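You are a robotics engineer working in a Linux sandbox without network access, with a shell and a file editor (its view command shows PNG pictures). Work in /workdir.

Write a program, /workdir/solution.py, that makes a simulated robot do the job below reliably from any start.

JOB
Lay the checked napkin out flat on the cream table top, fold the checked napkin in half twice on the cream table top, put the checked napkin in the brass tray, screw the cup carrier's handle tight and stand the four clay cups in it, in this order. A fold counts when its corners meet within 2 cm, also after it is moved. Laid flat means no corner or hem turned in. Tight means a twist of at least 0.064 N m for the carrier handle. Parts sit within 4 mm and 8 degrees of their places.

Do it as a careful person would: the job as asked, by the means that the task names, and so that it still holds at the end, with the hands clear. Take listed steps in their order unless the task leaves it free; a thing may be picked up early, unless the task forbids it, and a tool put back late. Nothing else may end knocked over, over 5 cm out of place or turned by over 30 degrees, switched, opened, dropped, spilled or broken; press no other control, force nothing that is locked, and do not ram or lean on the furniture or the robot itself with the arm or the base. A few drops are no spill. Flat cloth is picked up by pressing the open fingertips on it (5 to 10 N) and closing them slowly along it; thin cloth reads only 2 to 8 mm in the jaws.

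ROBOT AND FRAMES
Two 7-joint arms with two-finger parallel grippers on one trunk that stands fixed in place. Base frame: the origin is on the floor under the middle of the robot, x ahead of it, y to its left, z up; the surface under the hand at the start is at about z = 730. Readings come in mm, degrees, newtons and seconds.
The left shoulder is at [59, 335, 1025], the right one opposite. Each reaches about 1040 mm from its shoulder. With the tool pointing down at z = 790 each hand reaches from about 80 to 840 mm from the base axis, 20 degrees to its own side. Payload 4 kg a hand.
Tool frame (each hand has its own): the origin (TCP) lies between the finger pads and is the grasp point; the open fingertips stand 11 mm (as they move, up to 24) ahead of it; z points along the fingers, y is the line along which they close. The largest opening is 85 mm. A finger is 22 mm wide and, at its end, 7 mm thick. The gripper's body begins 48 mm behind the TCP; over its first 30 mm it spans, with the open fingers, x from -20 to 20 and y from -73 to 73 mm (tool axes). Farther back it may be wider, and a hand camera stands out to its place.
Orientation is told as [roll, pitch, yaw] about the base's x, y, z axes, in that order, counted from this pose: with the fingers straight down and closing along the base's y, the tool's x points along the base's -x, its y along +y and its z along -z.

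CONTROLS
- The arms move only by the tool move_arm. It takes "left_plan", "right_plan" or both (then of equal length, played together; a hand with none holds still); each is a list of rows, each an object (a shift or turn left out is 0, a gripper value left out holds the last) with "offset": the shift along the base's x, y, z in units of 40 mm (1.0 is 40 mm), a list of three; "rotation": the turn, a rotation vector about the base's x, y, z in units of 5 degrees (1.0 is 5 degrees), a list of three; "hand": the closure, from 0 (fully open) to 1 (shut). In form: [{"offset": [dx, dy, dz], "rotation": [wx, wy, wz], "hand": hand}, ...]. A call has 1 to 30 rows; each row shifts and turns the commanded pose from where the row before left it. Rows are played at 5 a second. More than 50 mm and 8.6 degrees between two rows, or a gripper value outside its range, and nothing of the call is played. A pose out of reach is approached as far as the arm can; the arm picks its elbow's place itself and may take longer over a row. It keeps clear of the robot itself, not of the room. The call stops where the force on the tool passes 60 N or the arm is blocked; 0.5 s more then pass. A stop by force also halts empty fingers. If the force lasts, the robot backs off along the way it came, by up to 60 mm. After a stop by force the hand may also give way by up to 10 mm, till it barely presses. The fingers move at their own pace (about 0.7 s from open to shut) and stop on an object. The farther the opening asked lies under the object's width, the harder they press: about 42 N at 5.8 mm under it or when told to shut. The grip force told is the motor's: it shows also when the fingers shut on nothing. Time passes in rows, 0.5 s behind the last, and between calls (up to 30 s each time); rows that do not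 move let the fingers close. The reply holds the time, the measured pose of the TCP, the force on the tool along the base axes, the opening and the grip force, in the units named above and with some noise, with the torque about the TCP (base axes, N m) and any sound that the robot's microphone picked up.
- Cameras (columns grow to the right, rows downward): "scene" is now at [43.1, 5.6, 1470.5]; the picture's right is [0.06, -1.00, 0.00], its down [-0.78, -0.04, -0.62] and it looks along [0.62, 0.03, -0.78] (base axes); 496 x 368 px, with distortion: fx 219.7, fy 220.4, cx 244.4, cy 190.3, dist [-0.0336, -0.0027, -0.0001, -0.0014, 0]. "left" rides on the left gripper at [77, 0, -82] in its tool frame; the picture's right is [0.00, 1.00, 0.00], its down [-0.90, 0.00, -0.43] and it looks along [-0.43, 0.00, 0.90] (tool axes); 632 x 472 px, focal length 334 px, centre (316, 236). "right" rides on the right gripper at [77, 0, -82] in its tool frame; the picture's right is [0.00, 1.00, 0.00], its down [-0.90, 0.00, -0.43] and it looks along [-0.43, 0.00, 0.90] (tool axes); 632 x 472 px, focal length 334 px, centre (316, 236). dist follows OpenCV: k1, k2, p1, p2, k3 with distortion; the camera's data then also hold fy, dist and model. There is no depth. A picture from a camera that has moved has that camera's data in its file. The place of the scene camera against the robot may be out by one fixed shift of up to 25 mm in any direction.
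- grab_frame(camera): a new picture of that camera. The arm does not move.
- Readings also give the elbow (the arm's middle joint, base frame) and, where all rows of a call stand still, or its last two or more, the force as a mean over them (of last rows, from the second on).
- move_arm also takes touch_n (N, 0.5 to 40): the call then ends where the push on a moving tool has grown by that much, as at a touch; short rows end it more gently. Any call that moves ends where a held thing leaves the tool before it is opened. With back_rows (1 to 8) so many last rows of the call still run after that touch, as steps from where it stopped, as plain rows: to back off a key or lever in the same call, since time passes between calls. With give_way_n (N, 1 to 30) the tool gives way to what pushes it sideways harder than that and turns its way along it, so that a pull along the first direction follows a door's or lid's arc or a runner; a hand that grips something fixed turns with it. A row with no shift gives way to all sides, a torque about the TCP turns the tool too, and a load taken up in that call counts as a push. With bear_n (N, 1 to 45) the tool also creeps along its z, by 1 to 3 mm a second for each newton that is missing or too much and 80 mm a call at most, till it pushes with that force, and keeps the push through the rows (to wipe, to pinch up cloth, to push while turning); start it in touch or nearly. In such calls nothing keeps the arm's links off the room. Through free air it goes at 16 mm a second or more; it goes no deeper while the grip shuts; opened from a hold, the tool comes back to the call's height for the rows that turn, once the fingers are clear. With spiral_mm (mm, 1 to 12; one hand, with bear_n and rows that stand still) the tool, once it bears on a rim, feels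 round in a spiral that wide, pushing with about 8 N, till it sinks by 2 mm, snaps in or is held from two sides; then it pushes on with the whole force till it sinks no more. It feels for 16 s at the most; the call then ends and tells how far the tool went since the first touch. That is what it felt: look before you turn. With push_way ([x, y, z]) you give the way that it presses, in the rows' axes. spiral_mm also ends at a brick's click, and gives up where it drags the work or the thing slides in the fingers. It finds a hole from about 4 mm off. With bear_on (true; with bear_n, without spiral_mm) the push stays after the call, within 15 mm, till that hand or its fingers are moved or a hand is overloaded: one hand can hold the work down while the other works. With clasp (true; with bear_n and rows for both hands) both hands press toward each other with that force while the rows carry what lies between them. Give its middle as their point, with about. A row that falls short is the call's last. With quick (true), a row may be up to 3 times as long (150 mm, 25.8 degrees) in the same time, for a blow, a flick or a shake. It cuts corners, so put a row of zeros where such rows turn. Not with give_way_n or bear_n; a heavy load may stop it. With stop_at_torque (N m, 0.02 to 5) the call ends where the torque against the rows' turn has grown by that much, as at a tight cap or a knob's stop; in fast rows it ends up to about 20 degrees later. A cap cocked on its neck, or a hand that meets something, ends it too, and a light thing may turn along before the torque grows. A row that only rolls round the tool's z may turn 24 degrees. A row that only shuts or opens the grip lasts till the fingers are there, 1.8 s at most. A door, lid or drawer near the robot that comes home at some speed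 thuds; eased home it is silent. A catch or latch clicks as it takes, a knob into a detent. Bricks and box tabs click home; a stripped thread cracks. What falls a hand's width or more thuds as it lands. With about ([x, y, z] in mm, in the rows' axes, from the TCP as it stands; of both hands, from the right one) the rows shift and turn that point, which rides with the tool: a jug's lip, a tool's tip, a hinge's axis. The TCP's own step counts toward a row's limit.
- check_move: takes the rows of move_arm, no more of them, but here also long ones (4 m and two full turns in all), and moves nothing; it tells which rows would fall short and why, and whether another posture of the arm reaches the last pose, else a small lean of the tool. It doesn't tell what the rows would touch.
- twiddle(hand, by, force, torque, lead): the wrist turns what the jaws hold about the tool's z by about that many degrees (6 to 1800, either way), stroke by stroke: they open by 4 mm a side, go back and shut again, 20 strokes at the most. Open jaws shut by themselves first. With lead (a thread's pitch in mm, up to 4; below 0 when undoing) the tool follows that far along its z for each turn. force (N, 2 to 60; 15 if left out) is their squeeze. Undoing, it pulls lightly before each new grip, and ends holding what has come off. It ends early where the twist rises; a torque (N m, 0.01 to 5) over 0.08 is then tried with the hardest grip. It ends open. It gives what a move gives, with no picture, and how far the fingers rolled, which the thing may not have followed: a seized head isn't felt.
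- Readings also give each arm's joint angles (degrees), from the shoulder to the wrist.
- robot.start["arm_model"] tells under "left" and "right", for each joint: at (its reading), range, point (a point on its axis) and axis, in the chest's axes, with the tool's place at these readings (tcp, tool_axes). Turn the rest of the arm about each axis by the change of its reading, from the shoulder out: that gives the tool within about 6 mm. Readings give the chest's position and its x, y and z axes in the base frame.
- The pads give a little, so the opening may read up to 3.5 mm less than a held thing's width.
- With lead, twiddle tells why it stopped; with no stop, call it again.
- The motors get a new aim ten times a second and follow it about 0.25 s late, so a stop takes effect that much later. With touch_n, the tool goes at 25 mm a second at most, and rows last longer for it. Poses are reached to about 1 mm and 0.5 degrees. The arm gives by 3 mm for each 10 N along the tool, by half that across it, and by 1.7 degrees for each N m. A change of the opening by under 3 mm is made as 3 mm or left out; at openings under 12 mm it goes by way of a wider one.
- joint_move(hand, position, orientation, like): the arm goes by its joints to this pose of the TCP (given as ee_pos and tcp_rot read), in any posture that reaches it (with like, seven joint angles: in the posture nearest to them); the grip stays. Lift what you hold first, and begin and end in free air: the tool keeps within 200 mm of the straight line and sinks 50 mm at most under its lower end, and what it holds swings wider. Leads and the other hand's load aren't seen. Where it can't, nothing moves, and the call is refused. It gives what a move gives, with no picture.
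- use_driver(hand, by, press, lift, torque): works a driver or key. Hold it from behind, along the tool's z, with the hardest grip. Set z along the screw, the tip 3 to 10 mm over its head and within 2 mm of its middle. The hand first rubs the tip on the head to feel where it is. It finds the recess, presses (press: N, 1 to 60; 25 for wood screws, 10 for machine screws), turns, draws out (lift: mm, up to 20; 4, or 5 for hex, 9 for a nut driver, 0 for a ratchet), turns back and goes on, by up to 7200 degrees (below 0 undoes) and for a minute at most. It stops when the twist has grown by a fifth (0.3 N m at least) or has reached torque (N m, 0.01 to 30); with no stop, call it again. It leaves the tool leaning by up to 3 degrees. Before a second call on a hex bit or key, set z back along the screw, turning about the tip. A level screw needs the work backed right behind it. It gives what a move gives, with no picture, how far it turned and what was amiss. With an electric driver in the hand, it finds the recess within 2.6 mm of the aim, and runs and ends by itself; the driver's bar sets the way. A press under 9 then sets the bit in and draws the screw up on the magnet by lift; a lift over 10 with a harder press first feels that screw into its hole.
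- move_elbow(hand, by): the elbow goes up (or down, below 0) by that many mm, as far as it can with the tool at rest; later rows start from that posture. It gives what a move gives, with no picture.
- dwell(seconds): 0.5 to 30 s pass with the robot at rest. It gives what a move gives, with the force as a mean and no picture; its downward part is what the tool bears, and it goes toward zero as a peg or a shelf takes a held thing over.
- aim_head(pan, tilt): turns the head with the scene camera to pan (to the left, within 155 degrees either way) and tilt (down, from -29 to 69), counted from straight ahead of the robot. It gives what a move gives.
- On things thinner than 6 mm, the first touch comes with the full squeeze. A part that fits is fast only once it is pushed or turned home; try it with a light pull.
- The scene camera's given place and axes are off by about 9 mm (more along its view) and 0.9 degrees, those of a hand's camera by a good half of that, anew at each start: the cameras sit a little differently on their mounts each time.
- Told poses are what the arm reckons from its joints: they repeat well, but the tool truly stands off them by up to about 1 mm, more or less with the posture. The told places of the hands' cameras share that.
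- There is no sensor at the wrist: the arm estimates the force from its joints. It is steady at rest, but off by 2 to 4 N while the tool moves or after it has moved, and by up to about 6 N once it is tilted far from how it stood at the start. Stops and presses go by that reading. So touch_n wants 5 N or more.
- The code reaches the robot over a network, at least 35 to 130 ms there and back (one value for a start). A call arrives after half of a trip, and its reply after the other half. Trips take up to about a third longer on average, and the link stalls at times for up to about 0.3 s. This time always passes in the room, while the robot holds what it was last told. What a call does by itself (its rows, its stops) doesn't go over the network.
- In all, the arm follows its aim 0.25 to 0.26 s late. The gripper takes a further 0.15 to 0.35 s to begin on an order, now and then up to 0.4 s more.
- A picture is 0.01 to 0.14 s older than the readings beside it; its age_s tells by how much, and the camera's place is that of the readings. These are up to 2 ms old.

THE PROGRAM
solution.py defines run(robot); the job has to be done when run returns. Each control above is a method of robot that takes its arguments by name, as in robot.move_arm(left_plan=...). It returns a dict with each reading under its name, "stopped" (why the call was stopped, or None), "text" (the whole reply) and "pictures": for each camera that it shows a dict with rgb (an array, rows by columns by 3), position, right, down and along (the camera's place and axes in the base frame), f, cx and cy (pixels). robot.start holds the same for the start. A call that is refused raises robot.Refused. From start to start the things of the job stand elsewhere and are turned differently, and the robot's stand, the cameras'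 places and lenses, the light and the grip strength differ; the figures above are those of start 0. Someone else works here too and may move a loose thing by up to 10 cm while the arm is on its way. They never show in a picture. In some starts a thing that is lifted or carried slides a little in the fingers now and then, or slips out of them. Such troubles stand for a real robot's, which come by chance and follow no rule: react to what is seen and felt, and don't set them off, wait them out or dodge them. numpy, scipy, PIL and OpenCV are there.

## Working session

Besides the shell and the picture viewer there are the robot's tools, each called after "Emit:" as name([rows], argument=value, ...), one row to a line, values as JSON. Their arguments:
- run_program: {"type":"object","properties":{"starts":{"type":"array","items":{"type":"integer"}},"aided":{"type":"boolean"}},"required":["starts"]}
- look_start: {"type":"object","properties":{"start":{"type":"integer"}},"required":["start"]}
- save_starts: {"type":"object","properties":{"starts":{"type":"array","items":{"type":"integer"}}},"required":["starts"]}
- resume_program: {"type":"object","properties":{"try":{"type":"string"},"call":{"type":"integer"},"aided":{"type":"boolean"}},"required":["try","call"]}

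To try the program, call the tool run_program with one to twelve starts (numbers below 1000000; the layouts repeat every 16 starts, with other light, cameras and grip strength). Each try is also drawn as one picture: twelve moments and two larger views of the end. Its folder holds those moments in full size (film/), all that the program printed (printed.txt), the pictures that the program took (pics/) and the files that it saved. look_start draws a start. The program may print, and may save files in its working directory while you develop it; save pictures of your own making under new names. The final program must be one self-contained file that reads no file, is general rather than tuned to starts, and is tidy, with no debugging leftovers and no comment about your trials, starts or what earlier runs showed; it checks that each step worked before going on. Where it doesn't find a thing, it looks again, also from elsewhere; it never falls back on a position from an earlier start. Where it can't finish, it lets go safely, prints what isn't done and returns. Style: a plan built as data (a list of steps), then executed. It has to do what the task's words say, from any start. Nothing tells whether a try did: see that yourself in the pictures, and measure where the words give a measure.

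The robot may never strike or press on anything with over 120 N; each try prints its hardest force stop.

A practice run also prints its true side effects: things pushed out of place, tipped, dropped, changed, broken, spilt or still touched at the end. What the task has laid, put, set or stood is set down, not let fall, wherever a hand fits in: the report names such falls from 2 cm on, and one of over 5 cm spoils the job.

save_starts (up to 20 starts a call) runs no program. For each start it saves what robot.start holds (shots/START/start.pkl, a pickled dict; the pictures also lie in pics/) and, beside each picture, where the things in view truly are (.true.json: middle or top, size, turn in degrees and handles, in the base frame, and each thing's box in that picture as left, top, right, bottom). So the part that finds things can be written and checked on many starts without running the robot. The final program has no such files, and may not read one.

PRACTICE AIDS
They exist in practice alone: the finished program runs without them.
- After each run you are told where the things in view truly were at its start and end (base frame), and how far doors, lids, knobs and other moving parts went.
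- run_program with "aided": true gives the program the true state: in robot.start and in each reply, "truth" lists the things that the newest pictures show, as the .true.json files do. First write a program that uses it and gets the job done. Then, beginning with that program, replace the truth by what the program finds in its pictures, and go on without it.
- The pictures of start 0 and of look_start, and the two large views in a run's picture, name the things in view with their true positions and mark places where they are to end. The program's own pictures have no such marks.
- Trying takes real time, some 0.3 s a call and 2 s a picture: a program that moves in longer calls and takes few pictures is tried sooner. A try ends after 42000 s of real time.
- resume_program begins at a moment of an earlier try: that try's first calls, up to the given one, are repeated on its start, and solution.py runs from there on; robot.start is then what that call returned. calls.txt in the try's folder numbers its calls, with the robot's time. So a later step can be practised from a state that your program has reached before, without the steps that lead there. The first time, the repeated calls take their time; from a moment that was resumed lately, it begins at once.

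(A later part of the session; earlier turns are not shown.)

```bash
cd /workdir; cat src/find.py; cat src/devjob.py src/devrun.py src/exp2.py src/exp3.py src/header.txt tools/ed.py
```

```text
from sight import *

# --- The things of the job (mm) ---
TABLE_Z, TABLE_HALF = 730.0, np.array([320.0, 480.0])
NAPKIN_SIDE = 334.0
STRIPE_PERIOD, STRIPE_OFF_MIDDLE = 29.8, 4.25   # the middle stripe misses the napkin's middle
TRAY_SIDE, TRAY_RIM, TRAY_FLOOR = 245.0, 22.0, 4.0
CARRIER_HALF, CARRIER_TOP, HOLE_OUT, HOLE_RADIUS = 80.0, 32.0, 60.7, 23.4
CUP_RADIUS, CUP_FOOT_RADIUS, CUP_HEIGHT, CUP_SEAT = 28.5, 19.0, 64.0, 9.0
HANDLE_HEIGHT, HANDLE_RADIUS, KNOB_MIDDLE, STEM_RADIUS, FOOT_HEIGHT = 127.0, 13.5, 112.0, 3.3, 13.5

# Outlines from the foot up, as (height, radius).
CUP_SHAPE = np.array([(0, CUP_FOOT_RADIUS), (CUP_HEIGHT, CUP_RADIUS)])
HANDLE_SHAPE = np.array([(0, 12.3), (FOOT_HEIGHT, 12.3), (FOOT_HEIGHT + 1, STEM_RADIUS), (94, STEM_RADIUS),
                         (99, HANDLE_RADIUS), (HANDLE_HEIGHT, HANDLE_RADIUS)])


class Look(View):
    """A hand camera's view with its colours told apart, relative to the table's own colour."""

    def __init__(self, picture, mount, pose, width, table_tint=None):
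        super().__init__(picture, mount)
        hand = np.zeros(self.rgb.shape[:2], np.uint8)
        for block in hand_corners(pose, width)[:7]:
            cv2.fillConvexPoly(hand, cv2.convexHull(self.project(block).astype(np.int32)), 1)
        self.seen = np.float32(cv2.dilate(hand, disc(3)) == 0)
        logs = np.log(cv2.GaussianBlur(self.rgb, (0, 0), 0.7) + 4)
        self.green = np.ascontiguousarray(logs[..., 1])
        tint = logs[..., :2] - logs[..., 1:]
        if table_tint is None:
            pale = (np.abs(tint).max(2) < 0.5) & (self.green > np.percentile(self.green, 60)) & (self.seen > 0)
            table_tint = np.median(tint[:len(pale) // 2][pale[:len(pale) // 2]], axis=0)
        self.table_tint = table_tint
        reddish, yellowish = (tint - table_tint).transpose(2, 0, 1)
        self.tinted = np.float32(np.abs(reddish) + np.abs(yellowish))
        self.pale = self.green - self.tinted
        lit = logs[..., 0] > np.percentile(logs[..., 0][self.tinted <= max(self.tinted.min(), 0.15)], 70) - 1.0
        self.red = np.float32(reddish - yellowish) * lit * self.seen
        self.brass = np.float32(yellowish - reddish > 0.3) * self.seen
        self.brown = np.float32((reddish > 0.2) & (self.red < 0.7)) * self.seen * (1 - self.brass)


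def disc(radius):
    return cv2.getStructuringElement(cv2.MORPH_ELLIPSE, (2 * radius + 1,) * 2)


def circle(count):
    return np.array([heading(angle) for angle in np.arange(count) * 360 / count])


class Ground:
    """A level plane round a point, as a map of 1 mm squares: columns along x, rows along y."""

    def __init__(self, centre, reach, z):
        self.origin = np.round(centre[:2]) - reach
        x, y = np.meshgrid(*(np.arange(2 * r) for r in np.broadcast_to(reach, 2)))
        self.points = np.dstack([x + self.origin[0], y + self.origin[1], np.full(x.shape, z)])

    def draw(self, look, image):
        return sample(image, look.project(self.points), 0)

    def place(self, column_row):
        return at_height(np.asarray(column_row) + self.origin, TABLE_Z)

    def before_leaflet(self, table):
        """Leaves out the leaflet, which has pictures of the very things."""
        return (self.points[..., 0] < table[0] + 125) | (self.points[..., 1] < table[1] - 20)

    def within(self, table, margin=0.0):
        return (np.abs(self.points[..., :2] - table[:2]) < TABLE_HALF + margin).all(2)


def largest_outline(mask):
    outlines = cv2.findContours(np.uint8(mask), cv2.RETR_EXTERNAL, cv2.CHAIN_APPROX_NONE)[0]
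    return max(outlines, key=cv2.contourArea)[:, 0] if outlines else None


def edge_score(look, image, points, higher, contrast, worst=-1):
    """How well outlines (..., points, 3) lie on edges, up to 1; hidden points count 0."""
    rise = sample(image, look.project(points + higher)) - sample(image, look.project(points - higher))
    return (np.clip(np.nan_to_num(rise) / contrast, worst, 1) * sample(look.seen, look.project(points), 0)).mean(-1)


def fit_place(look, image, outline, guess, contrast):
    """Fits a thing's place; outline(place) gives its edge points and the way to their brighter side."""
    def pixels(place):
        points, higher, along = outline(place)
        return edge_pixels(look, points, along, higher)

    image = np.where(look.seen > 0, image, np.float32("nan"))
    return fit_edges(image, pixels, guess, np.full(len(guess), 5.0), contrast, (4, 2))


def find_table(look):
    """The table's middle, from its near right corner."""
    ground = Ground(look.position, 420, TABLE_Z)
    tinted, light, seen, brass = (ground.draw(look, image) for image in (look.tinted, look.green, look.seen, look.brass))
    cream = (tinted < 0.25) & (light > np.percentile(look.green, 80) - 0.7)
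    shares = []
    for axis, length in ((1, 320), (0, 160)):
        def inside(image, mm=4):
            return np.roll(image, -mm, axis)

        step = np.maximum((inside(tinted, -4) - inside(tinted)) / 0.12, (inside(light) - inside(light, -4)) / 0.4)
        edge = np.clip(step, 0, 1) * inside(cream) * inside(cream, 9) * inside(seen * (1 - brass), -4)
        shares.append(cv2.blur(np.float32(edge), (5, length) if axis else (length, 5),
                               anchor=(2, 0) if axis else (0, 2), borderType=cv2.BORDER_CONSTANT))
    score = shares[0] * shares[1]
    row, column = np.unravel_index(score.argmax(), score.shape)
    return ground.place(np.array([column, row]) + TABLE_HALF) if score.max() > 0.3 else None


def find_tray(look, table):
    """The tray's middle and yaw."""
    ground = Ground(table, TABLE_HALF.astype(int) + 25, TABLE_Z + TRAY_RIM)
    brass = np.uint8(ground.draw(look, look.brass) > 0.5)
    outline = largest_outline(cv2.morphologyEx(cv2.morphologyEx(brass, cv2.MORPH_CLOSE, disc(3)),
                                               cv2.MORPH_OPEN, disc(2)))
    if outline is None:
        return None
    middle, sides, yaw = cv2.minAreaRect(outline)
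    if np.abs(np.array(sides) - TRAY_SIDE).max() > 9:
        return None
    return ground.place(middle), wrap(yaw, 90)


def carrier_outline(place):
    """Edges of the carrier's top plate; the plate is lighter than its holes, the table lighter still."""
    rim = circle(20)
    out = circle(4)
    side = np.cross(UP, out)
    steps = np.linspace(-60, 60, 10)[:, None, None]
    points = np.vstack([(HOLE_OUT * circle(8)[1::2, None] + HOLE_RADIUS * rim).reshape(-1, 3),
                        (CARRIER_HALF * out + steps * side).reshape(-1, 3)])
    higher = np.vstack([np.tile(rim, (4, 1)), np.tile(out, (len(steps), 1))])
    turn = Rotation.from_euler("z", place[2], degrees=True)
    higher = turn.apply(higher)
    return turn.apply(points) + at_height(place, TABLE_Z + CARRIER_TOP), higher, np.cross(UP, higher)


def find_carrier(look, table):
    """The carrier's middle and yaw."""
    ground = Ground(table, TABLE_HALF.astype(int) + 25, TABLE_Z + CARRIER_TOP)
    brown = ground.draw(look, look.brown) * (ground.points[..., 0] < table[0] + 110)
    filled = cv2.blur(np.float32(brown), (130, 130))
    if filled.max() < 0.7:
        return None
    spots = ground.points[::3, ::3][filled[::3, ::3] > filled.max() - 0.1] * [1, 1, 0]
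    best = (-1, None)
    for yaw in range(-45, 45, 3):
        points, higher, _ = carrier_outline([0, 0, yaw])
        scores = edge_score(look, look.green, spots[:, None] + points, 4 * higher, 0.4)
        best = max(best, (scores.max(), [*spots[scores.argmax(), :2], yaw]))
    place, share = fit_place(look, look.green, carrier_outline, best[1], 0.12)
    return (at_height(place, TABLE_Z), place[2]) if share > 0.3 else None


def follow_carrier(look, carrier):
    """The carrier's middle and yaw, if it still stands about there."""
    place, share = fit_place(look, look.green, carrier_outline, [*carrier[0][:2], carrier[1]], 0.12)
    return (at_height(place, TABLE_Z), place[2]) if share > 0.25 and apart(place, carrier[0]) < 8 else None


def cup_score(look, feet, step=2.2, contrast=0.5):
    """How well upright cups with their feet at these points (..., 3) fit the picture: the rim's
    inner edge on the camera's side, its outer edge on the far side."""
    feet = np.asarray(feet, float)[..., None, :]
    away = (feet - look.position) * [1, 1, 0] + 1e-6
    away = away / np.linalg.norm(away, axis=-1, keepdims=True)
    rim = circle(32)
    ways = rim[:, :1] * away + rim[:, 1:2] * np.cross(UP, away)
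    radii = np.where(rim[:, :1] > -0.1, CUP_RADIUS - 0.6, CUP_RADIUS - 3.3)
    return edge_score(look, look.pale, feet + CUP_HEIGHT * UP + radii * ways, step * ways, contrast, 0)


def hole_filled(look, hole):
    """Whether a cup stands in that hole of the carrier; None if the picture does not tell."""
    ways = circle(24)
    empty = edge_score(look, look.green, at_height(hole, TABLE_Z + CARRIER_TOP) + HOLE_RADIUS * ways, 2.2 * ways, 0.4, 0)
    filled = cup_score(look, hole + np.mgrid[-3:4, -3:4, :1].reshape(3, -1).T).max()
    return bool(filled > empty) if max(filled, empty) > 0.6 and abs(filled - empty) > 0.12 else None


def follow_cup(look, foot):
    """The foot of the upright cup, if it stands about there."""
    spots = foot + np.mgrid[-8:8.1:0.5, -8:8.1:0.5, :1].reshape(3, -1).T
    scores = cup_score(look, spots, 1.2, 2.5)
    found = spots[scores >= 0.97 * scores.max()].mean(0)
    return found if cup_score(look, found) > 0.5 and apart(found, foot) < 7 else None


def find_cups(look, table, lift=0.0):
    """The feet of the upright cups that stand that high over the table, the clearest first."""
    ground = Ground(table, TABLE_HALF.astype(int), TABLE_Z + lift + CUP_HEIGHT)
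    brown = ground.draw(look, look.brown) * ground.before_leaflet(table)
    spots = ground.points[::2, ::2][cv2.blur(np.float32(brown), (37, 37))[::2, ::2] > 0.85] - CUP_HEIGHT * UP
    scores = cup_score(look, spots) if len(spots) else np.zeros(1)
    cups = []
    while scores.max() > 0.8:
        spot = spots[scores.argmax()]
        scores[np.linalg.norm(spots - spot, axis=1) < 50] = -1
        cups.append(follow_cup(look, spot))
    return [cup for cup in cups if cup is not None]


def handle_outline(look, foot):
    """Edges of the upright handle's brass foot and stem, and of its knob."""
    away = unit(at_height(foot - look.position, 0))
    across = np.cross(UP, away)
    arc = circle(24)
    arc = arc[(arc[:, 0] > -0.3) & (np.abs(arc[:, 1]) > 0.4)]
    ways = arc[:, :1] * away + arc[:, 1:2] * across
    radii = np.r_[np.full(5, STEM_RADIUS), np.full(4, HANDLE_RADIUS - 0.5)][:, None]
    heights = np.r_[np.linspace(25, 60, 5), np.linspace(105, 118, 4)][:, None]
    points = [12.3 * ways + FOOT_HEIGHT * UP] + [sign * radii * across + heights * UP for sign in (1, -1)]
    higher = [ways] + [np.tile(sign * across, (len(radii), 1)) for sign in (1, -1)]
    along = [np.cross(UP, ways), np.tile(UP, (2 * len(radii), 1))]
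    return foot + np.vstack(points), np.vstack(higher), np.vstack(along)


def find_handle(look, table):
    """The foot of the handle that stands loose on the table."""
    ground = Ground(table, TABLE_HALF.astype(int), TABLE_Z + FOOT_HEIGHT / 2)
    brass = np.float32(ground.draw(look, look.brass))
    scores = cv2.blur(brass, (15, 15)) - 2 * cv2.blur(brass, (61, 61))
    spots = ground.points[scores > 0.25] * [1, 1, 0] + TABLE_Z * UP
    if not len(spots):
        return None
    foot = spots[:, None] + 9 * circle(12) + FOOT_HEIGHT / 2 * UP
    knob = spots[:, None] + 9 * circle(12) + KNOB_MIDDLE * UP
    stem = spots[:, None] + np.linspace(20, 90, 12)[:, None] * UP
    scores = (sample(look.brass, look.project(foot), 0) + sample(look.brown, look.project(knob), 0)
              + sample(np.maximum(look.brass, look.brown), look.project(stem), 0)).mean(1)
    if scores.max() < 2.2:
        return None
    guess = spots[scores > scores.max() - 0.1].mean(0)[:2]
    place, share = fit_place(look, -look.tinted, lambda p: handle_outline(look, at_height(p, TABLE_Z)), guess, 0.15)
    return at_height(place, TABLE_Z) if share > 0.4 else None


def shows_foot(look, foot):
    """Whether the handle's brass foot is at that point."""
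    return sample(look.brass, look.project(foot + 9 * circle(24) + FOOT_HEIGHT * UP), 0).mean() > 0.4


def find_lying(look, table, shape, known):
    """The middle of a thing of that shape that lies on its side, and the azimuth from its foot to its top.
    `known` holds the points of each thing that is not meant."""
    free = look.seen.copy()
    for points in known:
        cv2.fillConvexPoly(free, cv2.convexHull(look.project(points).astype(np.int32)), 0)
    ground = Ground(table, TABLE_HALF.astype(int), TABLE_Z + shape[[0, -1], 1].mean())
    coloured = np.float32(ground.draw(look, (2 * np.maximum(look.brown, look.brass) - 1) * free) * ground.before_leaflet(table))
    outline = np.vstack([shape, shape[::-1] * [1, -1]]) - [shape[-1, 0] / 2, 0]

    def best_match(image, yaws):
        matches = []
        for yaw in yaws:
            corners = np.int32(outline @ [heading(yaw)[:2], heading(yaw + 90)[:2]] * 16 + 80 * 16)
            inside = cv2.fillPoly(np.zeros((161, 161), np.float32), [corners], 1, shift=4)
            around = cv2.dilate(inside, disc(7)) - inside
            scores = cv2.filter2D(image, -1, (inside / inside.sum() - around / around.sum()) / 2, borderType=cv2.BORDER_CONSTANT)
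            matches.append((scores.max(), np.unravel_index(scores.argmax(), scores.shape)[::-1], yaw))
        return max(matches)

    _, (column, row), yaw = best_match(coloured, range(0, 360, 10))
    left, top = max(column - 90, 0), max(row - 90, 0)
    score, (column, row), yaw = best_match(coloured[top:row + 90, left:column + 90], range(yaw - 8, yaw + 9))
    return (ground.place([left + column, top + row]), yaw) if score > 0.45 else None


@dataclass
class Corner:
    tip: np.ndarray
    inward: np.ndarray
    angle: float
    square: float       # 1 where the weave runs along the edges of a right angle, -1 across them


class Napkin:
    """The napkin's outline as seen from above."""

    def __init__(self, ground, red, outline):
        self.mask = cv2.fillPoly(np.zeros(red.shape, np.uint8), [outline], 1)
        self.ground = ground
        self.spread = cv2.contourArea(outline) / NAPKIN_SIDE ** 2
        self.middle = ground.place(np.argwhere(self.mask).mean(0)[::-1])
        self.outline = self.even_steps(outline + ground.origin)
        slope = cv2.Sobel(red, cv2.CV_32F, 1, 0) + 1j * cv2.Sobel(red, cv2.CV_32F, 0, 1)
        self.weave = slope ** 4 / (np.abs(slope) ** 2 + 1e-6) * cv2.erode(self.mask, disc(4))

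    @staticmethod
    def even_steps(outline):
        """The outline in steps of 1 mm, anticlockwise."""
        if cv2.contourArea(np.float32(outline), oriented=True) < 0:
            outline = outline[::-1]
        loop = gaussian_filter1d(outline.astype(float), 1.5, axis=0, mode="wrap")
        loop = np.vstack([loop, loop[:1]])
        way = np.r_[0, np.cumsum(np.linalg.norm(np.diff(loop, axis=0), axis=1))]
        steps = np.arange(int(way[-1]))
        return np.c_[np.interp(steps, way, loop[:, 0]), np.interp(steps, way, loop[:, 1]), np.full(len(steps), TABLE_Z)]

    def corners(self):
        """Where the outline sticks out."""
        def along(mm):
            return np.roll(self.outline, -mm, axis=0)

        ahead, back = along(22) - self.outline, along(-22) - self.outline
        angles = np.degrees(np.arctan2(np.cross(ahead, back)[:, 2], (ahead * back).sum(1))) % 360
        corners = []
        for i in np.flatnonzero((angles == minimum_filter1d(angles, 37, mode="wrap")) & (angles < 140)):
            ahead, back = (unit(along(26 * way)[i] - along(5 * way)[i]) for way in (1, -1))
            inward = unit(ahead + back)
            near = np.linalg.norm(self.ground.points - self.outline[i] - 24 * inward, axis=2) < 26
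            weave = self.weave[near].sum() / (np.abs(self.weave[near]).sum() + 1e-6)
            square = -np.real(weave * np.exp(-4j * np.radians(azimuth(inward))))
            corners.append(Corner(self.outline[i] - inward, inward, np.degrees(np.arccos(ahead @ back)), square))
        return corners

    def quadrangle(self):
        """The four points where straight lines through the outline's sides meet, anticlockwise."""
        box = self.box()
        lines = []
        for start, end in zip(box, np.roll(box, -1, axis=0)):
            along = unit(end - start)
            share = (self.outline - start) @ along / apart(start, end)
            depth = (self.outline - start) @ np.cross(UP, along)
            side = self.outline[(np.abs(share - 0.5) < 0.42) & (depth < 50)]
            if len(side) < 20:
                return box
            x, y, *point = cv2.fitLine(np.float32(side[:, :2]), cv2.DIST_HUBER, 0, 0.01, 0.01).ravel()
            lines.append([-y, x, np.dot([-y, x], point)])
        pairs = np.stack([np.roll(lines, 1, axis=0), lines], axis=1)
        return np.array([at_height(np.linalg.solve(pair[:, :2], pair[:, 2]), TABLE_Z) for pair in pairs])

    def box(self):
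        """The smallest rectangle round the outline, anticlockwise from the near right corner."""
        middle, sides, yaw = cv2.minAreaRect(np.float32(self.outline[:, :2]))
        if abs(wrap(yaw, 180)) > 45:
            sides = sides[::-1]
        return rectangle(at_height(middle, TABLE_Z), wrap(yaw, 90), *sides)

    def blunt(self):
        """How far the outline stays away from each corner of its quadrangle."""
        return np.linalg.norm(self.quadrangle()[:, None] - self.outline, axis=2).min(1)


def rectangle(middle, yaw, length, width):
    """Its corners, anticlockwise from the near right one."""
    signs = np.array([[-1, -1], [1, -1], [1, 1], [-1, 1]])
    return middle + signs @ [length / 2 * heading(yaw), width / 2 * heading(yaw + 90)]


def side_lengths(corners):
    return np.linalg.norm(corners - np.roll(corners, -1, axis=0), axis=1)


def to_stripe(look, point, way):
    """How far it is from the point, along the way, to the middle of the nearest white stripe."""
    steps = np.arange(-30, 30) + 0.5
    band = point + 2 * UP + steps[:, None] * way + steps[18:42, None, None] * np.cross(UP, way)
    pixels = look.project(band)
    seen = sample(look.seen, pixels, 0)
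    profile = sample(look.red, pixels, 0).sum(0) / (seen.sum(0) + 1e-3)
    wave = (profile.mean() - profile) @ np.exp(2j * np.pi * steps / STRIPE_PERIOD)
    return float(np.angle(wave) * STRIPE_PERIOD / (2 * np.pi))


def cloth_middle(look, corners, inset):
    """Where the cloth is halved between its near and far edge, that far inside its left edge
    (or its right one, below 0). Counting by the stripes leaves wrinkles out of account."""
    near_right, far_right, far_left, near_left = corners
    margins = 0.0
    for share in (0.55, 0.7, 0.85):
        near, far = near_right + share * (near_left - near_right), far_right + share * (far_left - far_right)
        way = unit(far - near)
        margins += to_stripe(look, far - 48 * way, -way) - to_stripe(look, near + 48 * way, way)
    near, far = (near_left, far_left) if inset > 0 else (near_right, far_right)
    way, beyond = unit(far - near), np.sign(margins) * STRIPE_OFF_MIDDLE
    middle = (near + far) / 2 - inset * np.cross(UP, way)
    return middle + (to_stripe(look, middle - beyond * way, way)) * way


def has_moved(colour, before, now, place):
    """Whether, near the place, one look shows that colour where the other shows the bare table."""
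    ground = Ground(place, 130, place[2])
    there = [ground.draw(look, getattr(look, colour)) > 0.7 for look in (before, now)]
    bare = [cv2.erode(np.uint8(ground.draw(look, look.seen * (look.tinted < 0.2)) > 0.5), disc(11)) for look in (before, now)]
    return (there[0] * bare[1]).sum() + (there[1] * bare[0]).sum() > 250


def find_napkin(look, table, z=TABLE_Z + 1):
    """The napkin, if all of it is in the picture."""
    ground = Ground(table, TABLE_HALF.astype(int) + 30, z)
    red = ground.draw(look, look.red)
    checks = cv2.morphologyEx(np.uint8((red > 0.6) & ground.within(table, 5)), cv2.MORPH_OPEN, disc(1))
    stripes = np.uint8((red > 0.13) & (ground.draw(look, look.tinted) < 0.5)) & cv2.dilate(checks, disc(11))
    stripes = cv2.morphologyEx(stripes, cv2.MORPH_OPEN, disc(2))
    outline = largest_outline(cv2.morphologyEx(checks | stripes, cv2.MORPH_CLOSE, disc(8)))
    if outline is None or cv2.contourArea(outline) < 0.05 * NAPKIN_SIDE ** 2:
        return None
    napkin = Napkin(ground, red, outline)
    napkin.whole = not (cv2.dilate(napkin.mask, disc(4)) & (ground.draw(look, look.seen) < 0.5)).any()
    return napkin


def pair_score(first, second):
    """How much two corners of the outline look like the two ends of one hem."""
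    length, way = apart(first.tip, second.tip), unit(second.tip - first.tip)
    score = 3 * min(length / NAPKIN_SIDE, 1) - max(length - NAPKIN_SIDE - 12, 0) / 15
    slants = [wrap(azimuth(first.inward) - azimuth(way)), wrap(azimuth(-way) - azimuth(second.inward))]
    side = np.sign(sum(slants))
    for corner, slant in zip((first, second), slants):
        score += 0.5 * corner.square - max(corner.angle - 95, 0) / 30 - max(75 - corner.angle, 0) / 100
        score -= min(abs(side * slant - corner.angle / 2) / 30, 1.5)
    return score
"""Runs the plan with logging (aided)."""
from devcar import *
import job
def nap_after(n,c,*a,**k):
    d=c.rig; t=d.truth.get('checked napkin',[None])[0]; save(c)
    o=f"[{d.n}] nap {n.spread:.2f} s{r0(side_lengths(n.quadrangle()))} b{r0(n.blunt())}"
    if t:
        k=np.array(t['own_corners']); D=lambda i,j:round(np.linalg.norm(k[i]-k[j])); g=sorted(D(i,j) for i,j in combinations(range(4),2))
        if g[-1]<70: o+=f" | GAP {g[-1]} {[[i]+r0(k[i]-[*k.mean(0)[:2],730]) for i in np.argsort(k[:,2]).tolist()]}"
        elif g[1]<40:
            f=sorted(range(4),key=lambda i:-k[i,0]); up=lambda p:sorted(p,key=lambda i:k[i,2]); a,b=up(f[:2]),up(f[2:])
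            o+=f" | top-bot far{a}{r0(k[a[1]]-k[a[0]])} near{b}{r0(k[b[1]]-k[b[0]])} len {D(a[0],b[0])}/{D(a[1],b[1])}"
        elif t['lies_open']>.9: o+=f" | {t['lies_open']} diag {D(0,2)}/{D(1,3)} {r0(k-c.table)}"
        else: o+=f" | {t['lies_open']}"
    log(o)
import devrun
devrun.NAP=nap_after
def logged(f):
    def g(c):
        f(c); save(c); log(f"[{c.rig.n}] t={c.rig.reading['time_s']:.0f} rt={time.time()-c.rig.t0:.0f} done {f.__name__}") if f.__name__ in LOUD else None
    return g
LOUD={'survey','lay_flat','fold_second','put_in_tray','set_handle','tighten','stand_cups'}
def go(c,first='calibrate',last='clear_hands',skip=()):
    names=[s.action.__name__ for s in job.PLAN]
    plan=[s for s in job.PLAN[:names.index(last)+1] if s.action.__name__ not in skip]
    W={s.action:logged(s.action) for s in plan}; begun=[False]
    def gate(f):
        def g(c):
            begun[0]|=f.__name__==first
            if begun[0]: W[f](c)
        return g
    G={f:gate(f) for f in W}
    job.execute(c,[replace(s,action=G[s.action],resume=s.resume and (lambda c,r=s.resume:G[r(c)])) for s in plan])
    log('elbow room',round(c.wall()-c.rig.maxelbow))
"""Development wrapper: runs steps with logging; keeps the cell's state for resumed tries."""
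import sys, traceback, copy, glob
from dev2 import *
import find, cell as cellmod, cloth
from cloth import *
def r0(a): return np.round(np.array(a,float)).astype(int).tolist()
def log(*a): print(*[str(x).replace(', ',',') for x in a],flush=True)
def wrapf(mod,name,after=None,before=None):
    f=getattr(mod,name)
    def g(*a,**k):
        if before: before(*a,**k)
        try: r=f(*a,**k)
        except Trouble:
            if after and getattr(after,'always',0): after(None,*a,**k)
            raise
        if after: after(r,*a,**k)
        return r
    setattr(mod,name,g)
def save(c):
    st={k:v for k,v in c.__dict__.items() if k not in('rig',)}
    pickle.dump({k:v for k,v in st.items() if k not in('last_look','napkin')},open('state.pkl','wb')); pickle.dump((c.mounts,c.rig.truth),open('mounts.pkl','wb'))
    os.makedirs('states',exist_ok=True); pickle.dump({k:v for k,v in st.items() if k not in('last_look','napkin')},open(f'states/{c.rig.n:03d}.pkl','wb'))
def nap_after(n,c,*a,**k):
    d=c.rig; t=d.truth.get('checked napkin',[None])[0]; save(c)
    log(f"[{d.n}] t={d.reading['time_s']:.0f} rt={time.time()-d.t0:.0f} nap {n.spread:.2f} sides{r0(side_lengths(n.quadrangle()))} blunt{r0(n.blunt())}",
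        f"box{r0(side_lengths(n.box())[:2])}",t and f"| {t['lies_open']} {r0(np.array(t['own_corners'])-c.table)} gaps{sorted(r0([np.linalg.norm(np.subtract(a,b)) for a,b in combinations(t['own_corners'],2)]))}")
def pinch_after(r,c,poses,*a,**k):
    d=c.rig; log('   pinch',*[f"{s[0]}{r0(p.tip[:2]-c.table[:2])} y{p.yaw%360:.0f} l{np.linalg.norm(p.lean):.0f} w{d.width(s)} f{d.reading[s+'_grasp_force']:.0f}" for s,p in poses.items()])
pinch_after.always=1
NAP=nap_after
wrapf(cloth,'see_napkin',lambda *a,**k:NAP(*a,**k)); wrapf(cloth,'pinch',pinch_after)
def lay_after(r,c,poses,lead): log('   laid',lead,round(apart(c.rig.pose(LEFT).tip,c.rig.pose(RIGHT).tip)-14))
wrapf(cloth,'lay_hem',lay_after)
def start(robot,state=None):
    c=Cell(DevRig(robot))
    if state: c.__dict__.update(pickle.load(open('/workdir/runs/'+state,'rb')))
    return c
def steps(c,*fs):
    for f in fs:
        try: f(c)
        except Trouble as e: log('TROUBLE in',f.__name__,e); return False
        except Exception: traceback.print_exc(file=sys.stdout); return False
        save(c); log(f"[{c.rig.n}] t={c.rig.reading['time_s']:.0f} rt={time.time()-c.rig.t0:.0f} done {f.__name__}")
    return True
from devrun import *
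def runno(): return int(os.getcwd().split('/')[-1].split('_')[0])
def phase(c,tag,cam='scene',lead=0):
    d=c.rig; d.pic(cam); l,r=d.pose(LEFT).tip,d.pose(RIGHT).tip; m=at_height((l+r)/2,730)
    k=d.corners(); g=sorted(r0([np.linalg.norm(a-b) for a,b in combinations(k,2)]))
    log(f"  [{d.n}] rt{time.time()-d.t0:.0f} {tag} z{l[2]-730:.0f} w{d.width(LEFT)}/{d.width(RIGHT)}",r0(k-m),g[-1] if g[-1]<100 else '')
def strip_points(c,allow=3,inl=12,inr=12):
    corners=c.napkin.quadrangle(); along=unit(corners[2]-corners[3]); across=np.cross(UP,along)
    left=cloth_middle(c.last_look,corners,17)+(17-inl)*across-allow*along
    width=(corners[2:]-corners[:2]).mean(0)@across
    return left,left-(width-inl-inr)*across
def do_pinch(c,poses,force=7,height=3,rows=None):
    over=lambda mm:{s:p.but(tip=at_height(p.tip,730+mm)) for s,p in poses.items()}
    c.travel(over(60)); c.rig.reach(Leg(over(height),speed=140))
    c.rig.call('move_arm',bear_n=force,**{f'{s}_plan':rows or [{},{},{'hand':1.},{}] for s in poses})
from devjob import *
def gap(c,tag,cam='scene'):
    d=c.rig; d.pic(cam); k=d.corners(); g=round(max(np.linalg.norm(a-b) for a,b in combinations(k,2)))
    log(f'  [{d.n}] rt{time.time()-d.t0:.0f}',tag,g if g<100 else '',r0(k-at_height(d.pose(RIGHT).tip,730)),f"w{d.width(LEFT)}/{d.width(RIGHT)} f{d.reading['left_grasp_force']:.0f}/{d.reading['right_grasp_force']:.0f}")
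def end_corner(look,guess,lead,out,z=3):
    a,b=np.arange(-14,45),np.arange(-60,35)
    red=sample(look.red,look.project(at_height(guess,730+z)+a[:,None,None]*lead+b[:,None]*out),0)>0.13
    return red
"""Folds the napkin into the tray, screws the carrier's handle on and stands the four cups in the carrier.

All places come from the hand cameras. The napkin is laid flat hem by hem with both hands, and folded by
lifting its middle line and laying it down with both halves trailing. PLAN, at the end, lists the steps.
"""
from contextlib import suppress
from dataclasses import dataclass, replace
from itertools import combinations, product

import cv2
import numpy as np
from scipy.ndimage import gaussian_filter1d, minimum_filter1d
from scipy.optimize import least_squares, linear_sum_assignment
from scipy.spatial.transform import Rotation
import re
def sub(path,a,b,n=1):
    s=open(path).read(); assert s.count(a)>=1,(path,a); open(path,'w').write(s.replace(a,b,n))
def subf(path,name,new):
    s=open(path).read(); r=re.compile(r'^def '+name+r'\(.*?(?=^def |^@|^class |\Z)',re.S|re.M); assert r.search(s),name
    last=r.search(s).end()==len(s)
    open(path,'w').write(r.sub(lambda m:(new.strip('\n')+('\n' if last else '\n\n\n')) if new else '',s,1))
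```

```bash
cd /workdir; for r in 027_start4 028_start5 029_start5 030_start5 031_start5 032_start5 033_start5 034_start5; do echo "== $r"; tail -n 12 runs/$r/printed.txt | cut -c1-260; done
```

```text
== 027_start4
[56] t=134 rt=781 nap 0.49 sides[337,161,331,166] blunt[10,1,2,2] box[340,169] | 0.51 [[49,-163,12],[44,-155,6],[-295,-153,1],[-285,-165,3]] gaps[11,16,329,334,339,344]
[56] t=134 rt=781 done fold_first
   pinch l[-122,-12] y270 l0 w2.4 f12 r[-123,-151] y90 l0 w2.9 f12
  SHORT by 7 
[64] t=157 rt=918 nap 0.26 sides[175,172,169,174] blunt[11,1,8,2] box[176,177] | 0.27 [[-203,-133,1],[-208,-118,4],[-221,-111,4],[-210,-125,7]] gaps[8,12,15,16,18,29]
[64] t=157 rt=918 done fold_second
[70] t=170 rt=935 done fetch_tray
[72] t=174 rt=941 nap 0.26 sides[175,173,167,174] blunt[12,1,8,2] box[176,177] | 0.27 [[-203,-133,1],[-208,-118,4],[-221,-111,4],[-210,-125,7]] gaps[8,12,15,16,18,29]
   pinch l[-67,32] y270 l0 w3.3 f31 r[-67,-117] y90 l0 w5.9 f5
[80] t=202 rt=1119 nap 0.24 sides[154,173,157,177] blunt[12,1,6,1] box[159,181] | 0.25 [[-39,-376,5],[-42,-361,8],[-52,-351,8],[-41,-366,10]] gaps[5,11,14,16,19,28]
[80] t=202 rt=1119 done put_in_tray
[86] t=212 rt=1155 done return_tray
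== 028_start5
   shift right 0.6
   shift left 0.1
   pinch l[-130,-7] y270 l0 w2.4 f34 r[-129,-147] y90 l0 w2.4 f34
[66] t=163 rt=1270 nap 0.25 sides[176,164,164,168] blunt[9,1,0,5] box[176,171] | 0.26 [[-209,-125,1],[-216,-120,5],[-220,-119,6],[-201,-130,8]] gaps[4,9,12,13,18,22]
[66] t=163 rt=1270 done fold_second
[72] t=176 rt=1304 done fetch_tray
[74] t=180 rt=1315 nap 0.25 sides[176,164,164,168] blunt[9,0,0,5] box[176,172] | 0.26 [[-209,-125,1],[-216,-120,5],[-220,-119,6],[-201,-130,8]] gaps[4,9,12,13,18,22]
   shift right 0.1
   shift left -0.7
   pinch l[-65,27] y270 l0 w2.8 f32 r[-65,-113] y90 l0 w3.5 f10
[83] t=208 rt=1776 nap 0.25 sides[182,164,158,178] blunt[28,0,4,1] box[181,182] | 0.26 [[-145,-327,9],[-125,-350,7],[-122,-351,7],[-105,-364,9]] gaps[3,21,24,31,33,54]
[83] t=208 rt=1776 done put_in_tray
== 029_start5
{'op': 38,'f': 7}
  before [[177,-76,9],[171,-84,1],[-168,-83,1],[-158,-85,5]]
  [6] rt104 pinched z2 w2.8/2.8 [[158,-73,9],[157,-77,1],[-157,-80,1],[-141,-86,5]] 
  [11] rt166 hang z195 w2.8/2.4 [[22,-74,37],[11,-75,34],[3,-78,34],[-3,-89,53]] 33
  [13] rt210 laid z7 w2.8/2.8 [[-153,-77,1],[-159,-75,5],[-160,-78,6],[-141,-88,8]] 22
  [15] rt228 released z59 w22.0/22.8 [[-152,-77,1],[-158,-75,5],[-159,-78,6],[-140,-88,8]] 22
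[17] t=166 rt=236 nap 0.26 sides[174,164,166,173] blunt[8,2,1,6] box[176,177] | 0.26 [[-213,-122,1],[-219,-120,5],[-220,-123,6],[-201,-133,8]] gaps[3,7,9,18,22,22]
== 030_start5
{'op': 24,'f': 7}
  before [[176,-76,9],[170,-84,1],[-169,-83,1],[-159,-85,5]]
  [6] rt126 pinched z2 w2.4/2.1 [[166,-75,7],[161,-83,1],[-159,-87,1],[-149,-88,5]] 
  [11] rt258 hang z196 w2.4/2.1 [[10,-79,31],[0,-85,33],[-12,-87,32],[-18,-90,47]] 34
  [13] rt363 laid z8 w2.4/2.1 [[-156,-81,1],[-158,-84,4],[-158,-89,4],[-148,-92,7]] 15
  [15] rt381 released z59 w22.4/22.0 [[-157,-81,1],[-159,-84,4],[-159,-89,4],[-149,-92,7]] 15
[17] t=168 rt=389 nap 0.25 sides[165,166,171,171] blunt[2,3,2,5] box[172,175] | 0.26 [[-217,-126,1],[-219,-129,4],[-219,-134,4],[-209,-137,7]] gaps[5,5,9,11,13,15]
== 031_start5
  SHORT by 12 ["left joints allow a turn about the tool's z of: [340.0, -90.0]", "right joints allow a turn about the tool's z of: [110.0, -340.0]"] [[537.0, 8.0, 758.0], [537.0, -136.0, 760.0]] [39.8, 52.0, 10.9, 76.2, -10.5, 53.5, -116.5]
Traceback (most recent call last):
  File "solution.py", line 10, in run
    d.reach(Leg(hold.poses(at_height(mid,770),line),speed=200)); d.pic(RIGHT); d.pic(LEFT)
    ~~~~~~~^^^^^^^^^^^^^^^^^^^^^^^^^^^^^^^^^^^^^^^^^^^^^^^^^^^^
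  File "/workdir/src/motion.py", line 227, in reach
    raise Trouble(f"the {side} hand fell short of {np.round(goal.tip).tolist()}")
motion.Trouble: the left hand fell short of [540.0, 6.0, 770.0]
== 032_start5
{'op': 36,'ins': 5,'lean': 6}
  before [[-160,-79,1],[-162,-82,4],[-162,-87,4],[-152,-90,7]]
  [6] rt111 pinched z3 w2.4/3.1 [[-151,-87,1],[-146,-95,5],[-144,-100,4],[-133,-102,7]] 24
  [11] rt283 hang z190 w2.1/2.8 [[3,-84,31],[-5,-96,42],[-6,-104,48],[-13,-105,59]] 38
  [14] rt428 released z60 w22.0/22.0 [[-148,-89,2],[-141,-98,4],[-139,-106,3],[-129,-107,6]] 26
== 033_start5
{'op': 26,'ins': 17,'lean': 0}
  before [[-148,-80,1],[-150,-83,4],[-150,-88,4],[-140,-91,7]]
  [6] rt176 pinched z3 w3.1/5.6 [[-145,-80,1],[-146,-82,6],[-144,-86,5],[-133,-89,7]] 16
  [11] rt244 hang z190 w2.8/3.1 [[4,-83,29],[-3,-85,35],[-4,-88,46],[-9,-90,59]] 33
  [14] rt323 released z60 w21.7/22.0 [[-153,-82,3],[-150,-84,8],[-143,-88,4],[-131,-90,7]] 24
== 034_start5
{'op': 30,'ins': 4,'lean': 16}
  before [[-161,-79,1],[-163,-82,4],[-163,-87,4],[-153,-90,7]]
  [6] rt51 pinched z3 w2.1/3.1 [[-158,-82,1],[-156,-86,6],[-155,-91,5],[-143,-94,7]] 20
  [11] rt134 hang z190 w2.1/2.4 [[7,-85,29],[1,-93,35],[-11,-97,37],[-16,-99,49]] 34
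  [14] rt200 released z60 w22.0/22.4 [[-150,-87,1],[-148,-92,5],[-149,-97,5],[-137,-99,8]] 19
```

```bash
cd /workdir; ls runs | tail -22 | tr '\n' ' '; for r in 041_start16 043_start16 044_start16 045_start16; do echo "== $r"; tail -n 22 runs/$r/printed.txt | cut -c1-240; done; cat src/dev2.py; cat runs/045_start16/solution.py
```

```text
027_start4 028_start0 028_start5 029_start5 030_start5 031_start5 032_start5 033_start5 034_start5 035_start112 035_start119 036_start119 037_start112 038_start119 039_start119 040_start119 041_start119 041_start16 042_start16 043_start16 044_start16 045_start16 == 041_start16
   pinch l[30,69] y229 l24 w2.8 f6 r[25,-133] y65 l1 w2.5 f14
   laid 1 326
[25] nap 0.50 s[146,350,204,307] b[9,4,0,2] | 0.5
   pinch l[-132,-14] y145 l0 w1.6 f39 r[-71,-302] y241 l0 w2.8 f5
   laid -1 298
[36] nap 0.93 s[317,325,321,325] b[3,4,3,6] | 0.94 diag 470/448 [[23,64,7],[-303,36,1],[-292,-285,4],[30,-264,2]]
   pinch l[10,52] y225 l4 w1.6 f39 r[15,-247] y137 l0 w1.9 f4
   laid 1 294
[46] nap 0.95 s[323,326,321,332] b[5,2,1,5] | 0.96 diag 473/460 [[48,49,10],[-282,34,1],[-275,-296,4],[56,-278,2]]
[46] t=123 rt=605 done lay_flat
   pinch l[-113,35] y271 l0 w7.1 f17 r[-107,-276] y271 l0 w6.8 f21
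[56] nap 0.48 s[332,162,334,163] b[3,7,2,1] | top-bot far[1,0][8,9,7] near[2,3][6,7,4] len 330/332
   pinch l[-127,-11] y271 l0 w1.6 f39 r[-125,-149] y91 l0 w1.6 f38
[65] nap 0.33 s[222,158,191,231] b[59,2,3,15] | 0.33
Could not fold the napkin in half again: its edges do not meet.
[68] nap 0.33 s[220,160,193,223] b[57,7,5,15] | 0.33
Could not make room for the napkin: the tray cannot be found.
Could not make room for the napkin: the tray cannot be found.
Could not make room for the napkin: the tray cannot be found.
Could not make room for the napkin: the tray cannot be found.
Not done: make room for the napkin; lay the napkin out flat; fold the napkin in half; fold the napkin in half again; draw the tray up; put the napkin in the tray; slide the tray back to its place; make room round the carrier; stand the hand
elbow room 171
== 043_start16
[[-273,-294,0],[50,-276,0],[43,50,0],[-278,37,0]] 467.1351801719518 453.3883807040412
  stroked [415,488] [[32,26,8],[-290,45,17],[-252,-276,4],[62,-293,8]] [[6,0,4],[-6,3,6]] [-261,22,2] [34,-259,2]
[12] nap 0.87 s[302,305,319,317] b[1,9,2,1] | 0.87
   pinch l[-79,-14] y275 l0 w6.5 f16 r[-53,-307] y275 l0 w6.8 f16
[22] nap 0.47 s[339,159,329,158] b[6,7,1,3] | top-bot far[1,0][-10,-6,8] near[2,3][-7,1,6] len 335/332
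[22] t=164 rt=335 done fold_first
   pinch l[-126,-14] y269 l0 w2.5 f14 r[-128,-149] y89 l0 w3.1 f5
[31] nap 0.25 s[176,165,166,167] b[11,1,6,4] | GAP 27 [[0,6,-7,1],[1,-12,13,3],[2,7,-6,5],[3,-2,0,10]]
[31] t=187 rt=588 done fold_second
[37] t=201 rt=629 done fetch_tray
[39] nap 0.25 s[177,165,165,167] b[11,1,6,4] | GAP 27 [[0,6,-7,1],[1,-12,13,3],[2,7,-6,5],[3,-2,0,10]]
  SHORT by 25 ['left hand out of reach, approached as far as the arm can: row 2 (row 2: joint 4 at its end (1 is at the shoulder); short by 8.0 mm and 2.0 degrees)', "left joints allow a turn about the tool's z of: [280.0, -60.0]", "right j
   pinch l[-48,24] y268 l16 w30.4 f0 r[-54,-113] y88 l16 w30.1 f0
TROUBLE in put_in_tray the left hand fell short of [671.0,36.0,736.0]
== 044_start16
  [3] rt9 over gap 27 [[15,-7,1],[-3,13,3],[16,-6,5],[7,0,10]] w56.7 z34.2 F0.2
  [6] rt65 closed 26 gap 26 [[8,3,1],[10,12,1],[13,2,11],[11,3,25]] w24.5 z1.4 F3.7
  [8] rt77 released gap 26 [[10,-3,1],[-5,16,1],[13,-2,4],[3,3,9]] w56.4 z33.3 F0.5
  [10] rt81 over gap 26 [[10,-3,1],[-5,16,1],[13,-2,4],[3,3,9]] w56.4 z35.5 F1.2
  [13] rt127 closed 14 gap 22 [[8,7,4],[17,16,1],[11,6,15],[8,5,18]] w13.9 z0.7 F3.7
  [15] rt141 released gap 20 [[6,3,1],[-4,18,1],[7,3,9],[0,6,10]] w56.1 z32.0 F0.7
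== 045_start16
Hold(span=135.01594177627686,yaws=(150,30)) [[23,-10,12],[15,-19,5],[-315,-25,4],[-309,-18,8]]
   pinch l[20,-9] y242 l8 w0.9 f38 r[25,-144] y122 l2 w1.9 f39
  [6] rt101 pinched  [[12,-19,4],[12,-21,1],[-301,-28,4],[-294,-23,8]] w0.9/1.9 f38/39
  [8] rt130 lifted  [[12,-19,34],[12,-21,28],[-289,-28,4],[-282,-23,8]] w0.9/1.9 f39/39
  [10] rt228 hang  [[10,-20,348],[13,-21,343],[11,-11,36],[12,-17,57]] w0.9/1.9 f39/38
  [12] rt320 zig  [[10,-20,124],[11,-21,118],[238,-20,5],[206,-30,1]] w0.9/1.9 f39/39
  [14] rt411 zag 57 [[11,-19,51],[11,-21,44],[45,-19,5],[14,-30,1]] w0.9/1.9 f39/39
  [17] rt468 placed 35 [[10,-19,9],[10,-21,4],[36,-4,4],[3,-16,1]] w0.9/1.9 f39/39
  [20] rt541 released 39 [[12,-21,11],[3,-23,2],[38,-5,4],[4,-17,1]] w34.7/34.1 f0/0
[22] nap 0.24 s[172,162,157,160] b[5,9,7,4] | GAP 39 [[3,-10,0,1],[1,-11,-6,2],[2,24,12,4],[0,-2,-4,11]]
"""Development rig: logs calls, saves pictures with truth."""
import json, os, time, pickle
import numpy as np
from motion import *
def startno(): return int(os.getcwd().split('start')[-1].split('_')[0])
class DevRig(Rig):
    def __init__(s,robot):
        super().__init__(robot); s.n=0; s.maxelbow=0; s.tw=[]; s.truth={}; s.t0=time.time(); s.take(robot.start)
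        if 'left_ee_pos' not in s.reading: s.call('dwell',seconds=0.5)
    def take(s,r):
        by={}
        for t in r.get('truth') or []: by.setdefault(t['name'],[]).append(t)
        s.truth.update(by)
    def call(s,control,**k):
        r=super().call(control,**k); s.n+=1; s.take(r)
        if s.n>4: s.maxelbow=max(s.maxelbow,s.reading['left_elbow'][1])
        if control=='twiddle': s.tw.append(round(r['fingers rolled']))
        if r.get('stopped') and 'as was asked' not in r['stopped'] and 'torque asked' not in r['stopped']: print('  stopped:',r['stopped'][:150])
        for cam,p in r.get('pictures',{}).items():
            os.makedirs('shots',exist_ok=True)
            pickle.dump({'pic':p,'cam':cam,'truth':r.get('truth'),'reading':{k:v for k,v in s.reading.items() if k not in('pictures','text','truth','arm_model')}},open(f'shots/{s.n:03d}_{cam}.pkl','wb'))
        return r
    def move(s,*legs,**k):
        st=super().move(*legs,**k)
        off=max(np.linalg.norm(s.pose(a).tip-g.tip) for a,g in legs[-1].goals.items())
        if st and 'left the tool' in st: print('  SLIP at',[np.round(s.pose(a).tip).tolist() for a in legs[-1].goals],s.n)
        elif off>10 and not k: print('  SHORT by',round(off),[l[:300] for l in s.reading['text'].split('\n') if not l.startswith(('left_','right_','chest','head','time_s','truth'))][:3],[np.round(s.pose(a).tip).tolist() for a in(LEFT,RIGHT)],s.reading['left_joint angles'])
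        return st
    def pic(s,cam): return s.call('grab_frame',camera=cam)['pictures'][cam]
    def thing(s,name): return s.truth[name][0]
    def corners(s): return np.array(s.thing('checked napkin')['own_corners'])
    def show(s,tag,arms=(LEFT,RIGHT),nap=True):
        o=f"[{s.n}] t={s.reading['time_s']} rt={time.time()-s.t0:.0f} {tag}:"
        for a in arms:
            p=s.pose(a); r=s.reading
            o+=f" {a[0].upper()}{np.round(p.tip).astype(int).tolist()} y{p.yaw:.0f} l{np.linalg.norm(p.lean):.0f} w{r[a+'_width']} F{np.round(r[a+'_wrist_force']).astype(int).tolist()} j3={r[a+'_joint angles'][2]:.0f} ey={r[a+'_elbow'][1]:.0f}"
        if nap: o+=f" nap{s.corners().astype(int).tolist()} {s.thing('checked napkin')['lies_open']}"
        print(o.replace(', ',','))
import sys; sys.path.insert(0,'/workdir/src')
from exp3 import *
def run(robot):
    c=start(robot,'041_start16/states/056.pkl'); d=c.rig
    q=find_napkin(c.look(RIGHT),c.table,732).quadrangle(); across=unit(q[2]-q[1]); ahead=np.cross(across,UP)
    left,right=q[2]-12*across-22*ahead,q[1]+15*across-22*ahead
    hold=Hold(apart(left,right),(150,30)); line=azimuth(left-right); mid=(left+right)/2; log(hold,r0(d.corners()-right))
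    cloth.pinch(c,hold.poses(mid,line,36)); gap(c,'pinched',RIGHT)
    hold=replace(hold,span=hold.span-2)
    d.reach(Leg(hold.poses(mid+[-8,0,40],line),speed=200)); gap(c,'lifted',RIGHT)
    F=at_height([c.table[0]-40,lane(c)+20],730); X=heading(0)
    P=lambda *pts:[Leg(hold.poses(F+x*X+z*UP),v) for x,z,v in pts]
    d.reach(*P((-20,220,220),(30,345,220),(100,345,220))); gap(c,'hang')
    d.reach(*P((80,305,120),(-100,235,200),(-257,123,180))); gap(c,'zig')
    d.reach(*P((-175,150,180),(-110,112,180),(-65,50,150))); gap(c,'zag',RIGHT); d.pic(LEFT)
    k=d.corners(); free=(k[2]+k[3])/2; goal=at_height(free,730)+[-19,10,0]
    end=goal+[0,hold.span/2,0]
    d.reach(Leg(hold.poses(end+[-25,0,24]),120),Leg(hold.poses(end+9*UP),80)); gap(c,'placed',RIGHT)
    d.call('move_arm',bear_n=3,**{f'{s}_plan':[{},{},{'hand':closure(34)},{},{}] for s in(LEFT,RIGHT)})
    d.reach(Leg({s:d.pose(s).shifted(50*UP) for s in(LEFT,RIGHT)})); gap(c,'released',RIGHT)
    cloth.see_napkin(c,F-[83,0,0],340)
```

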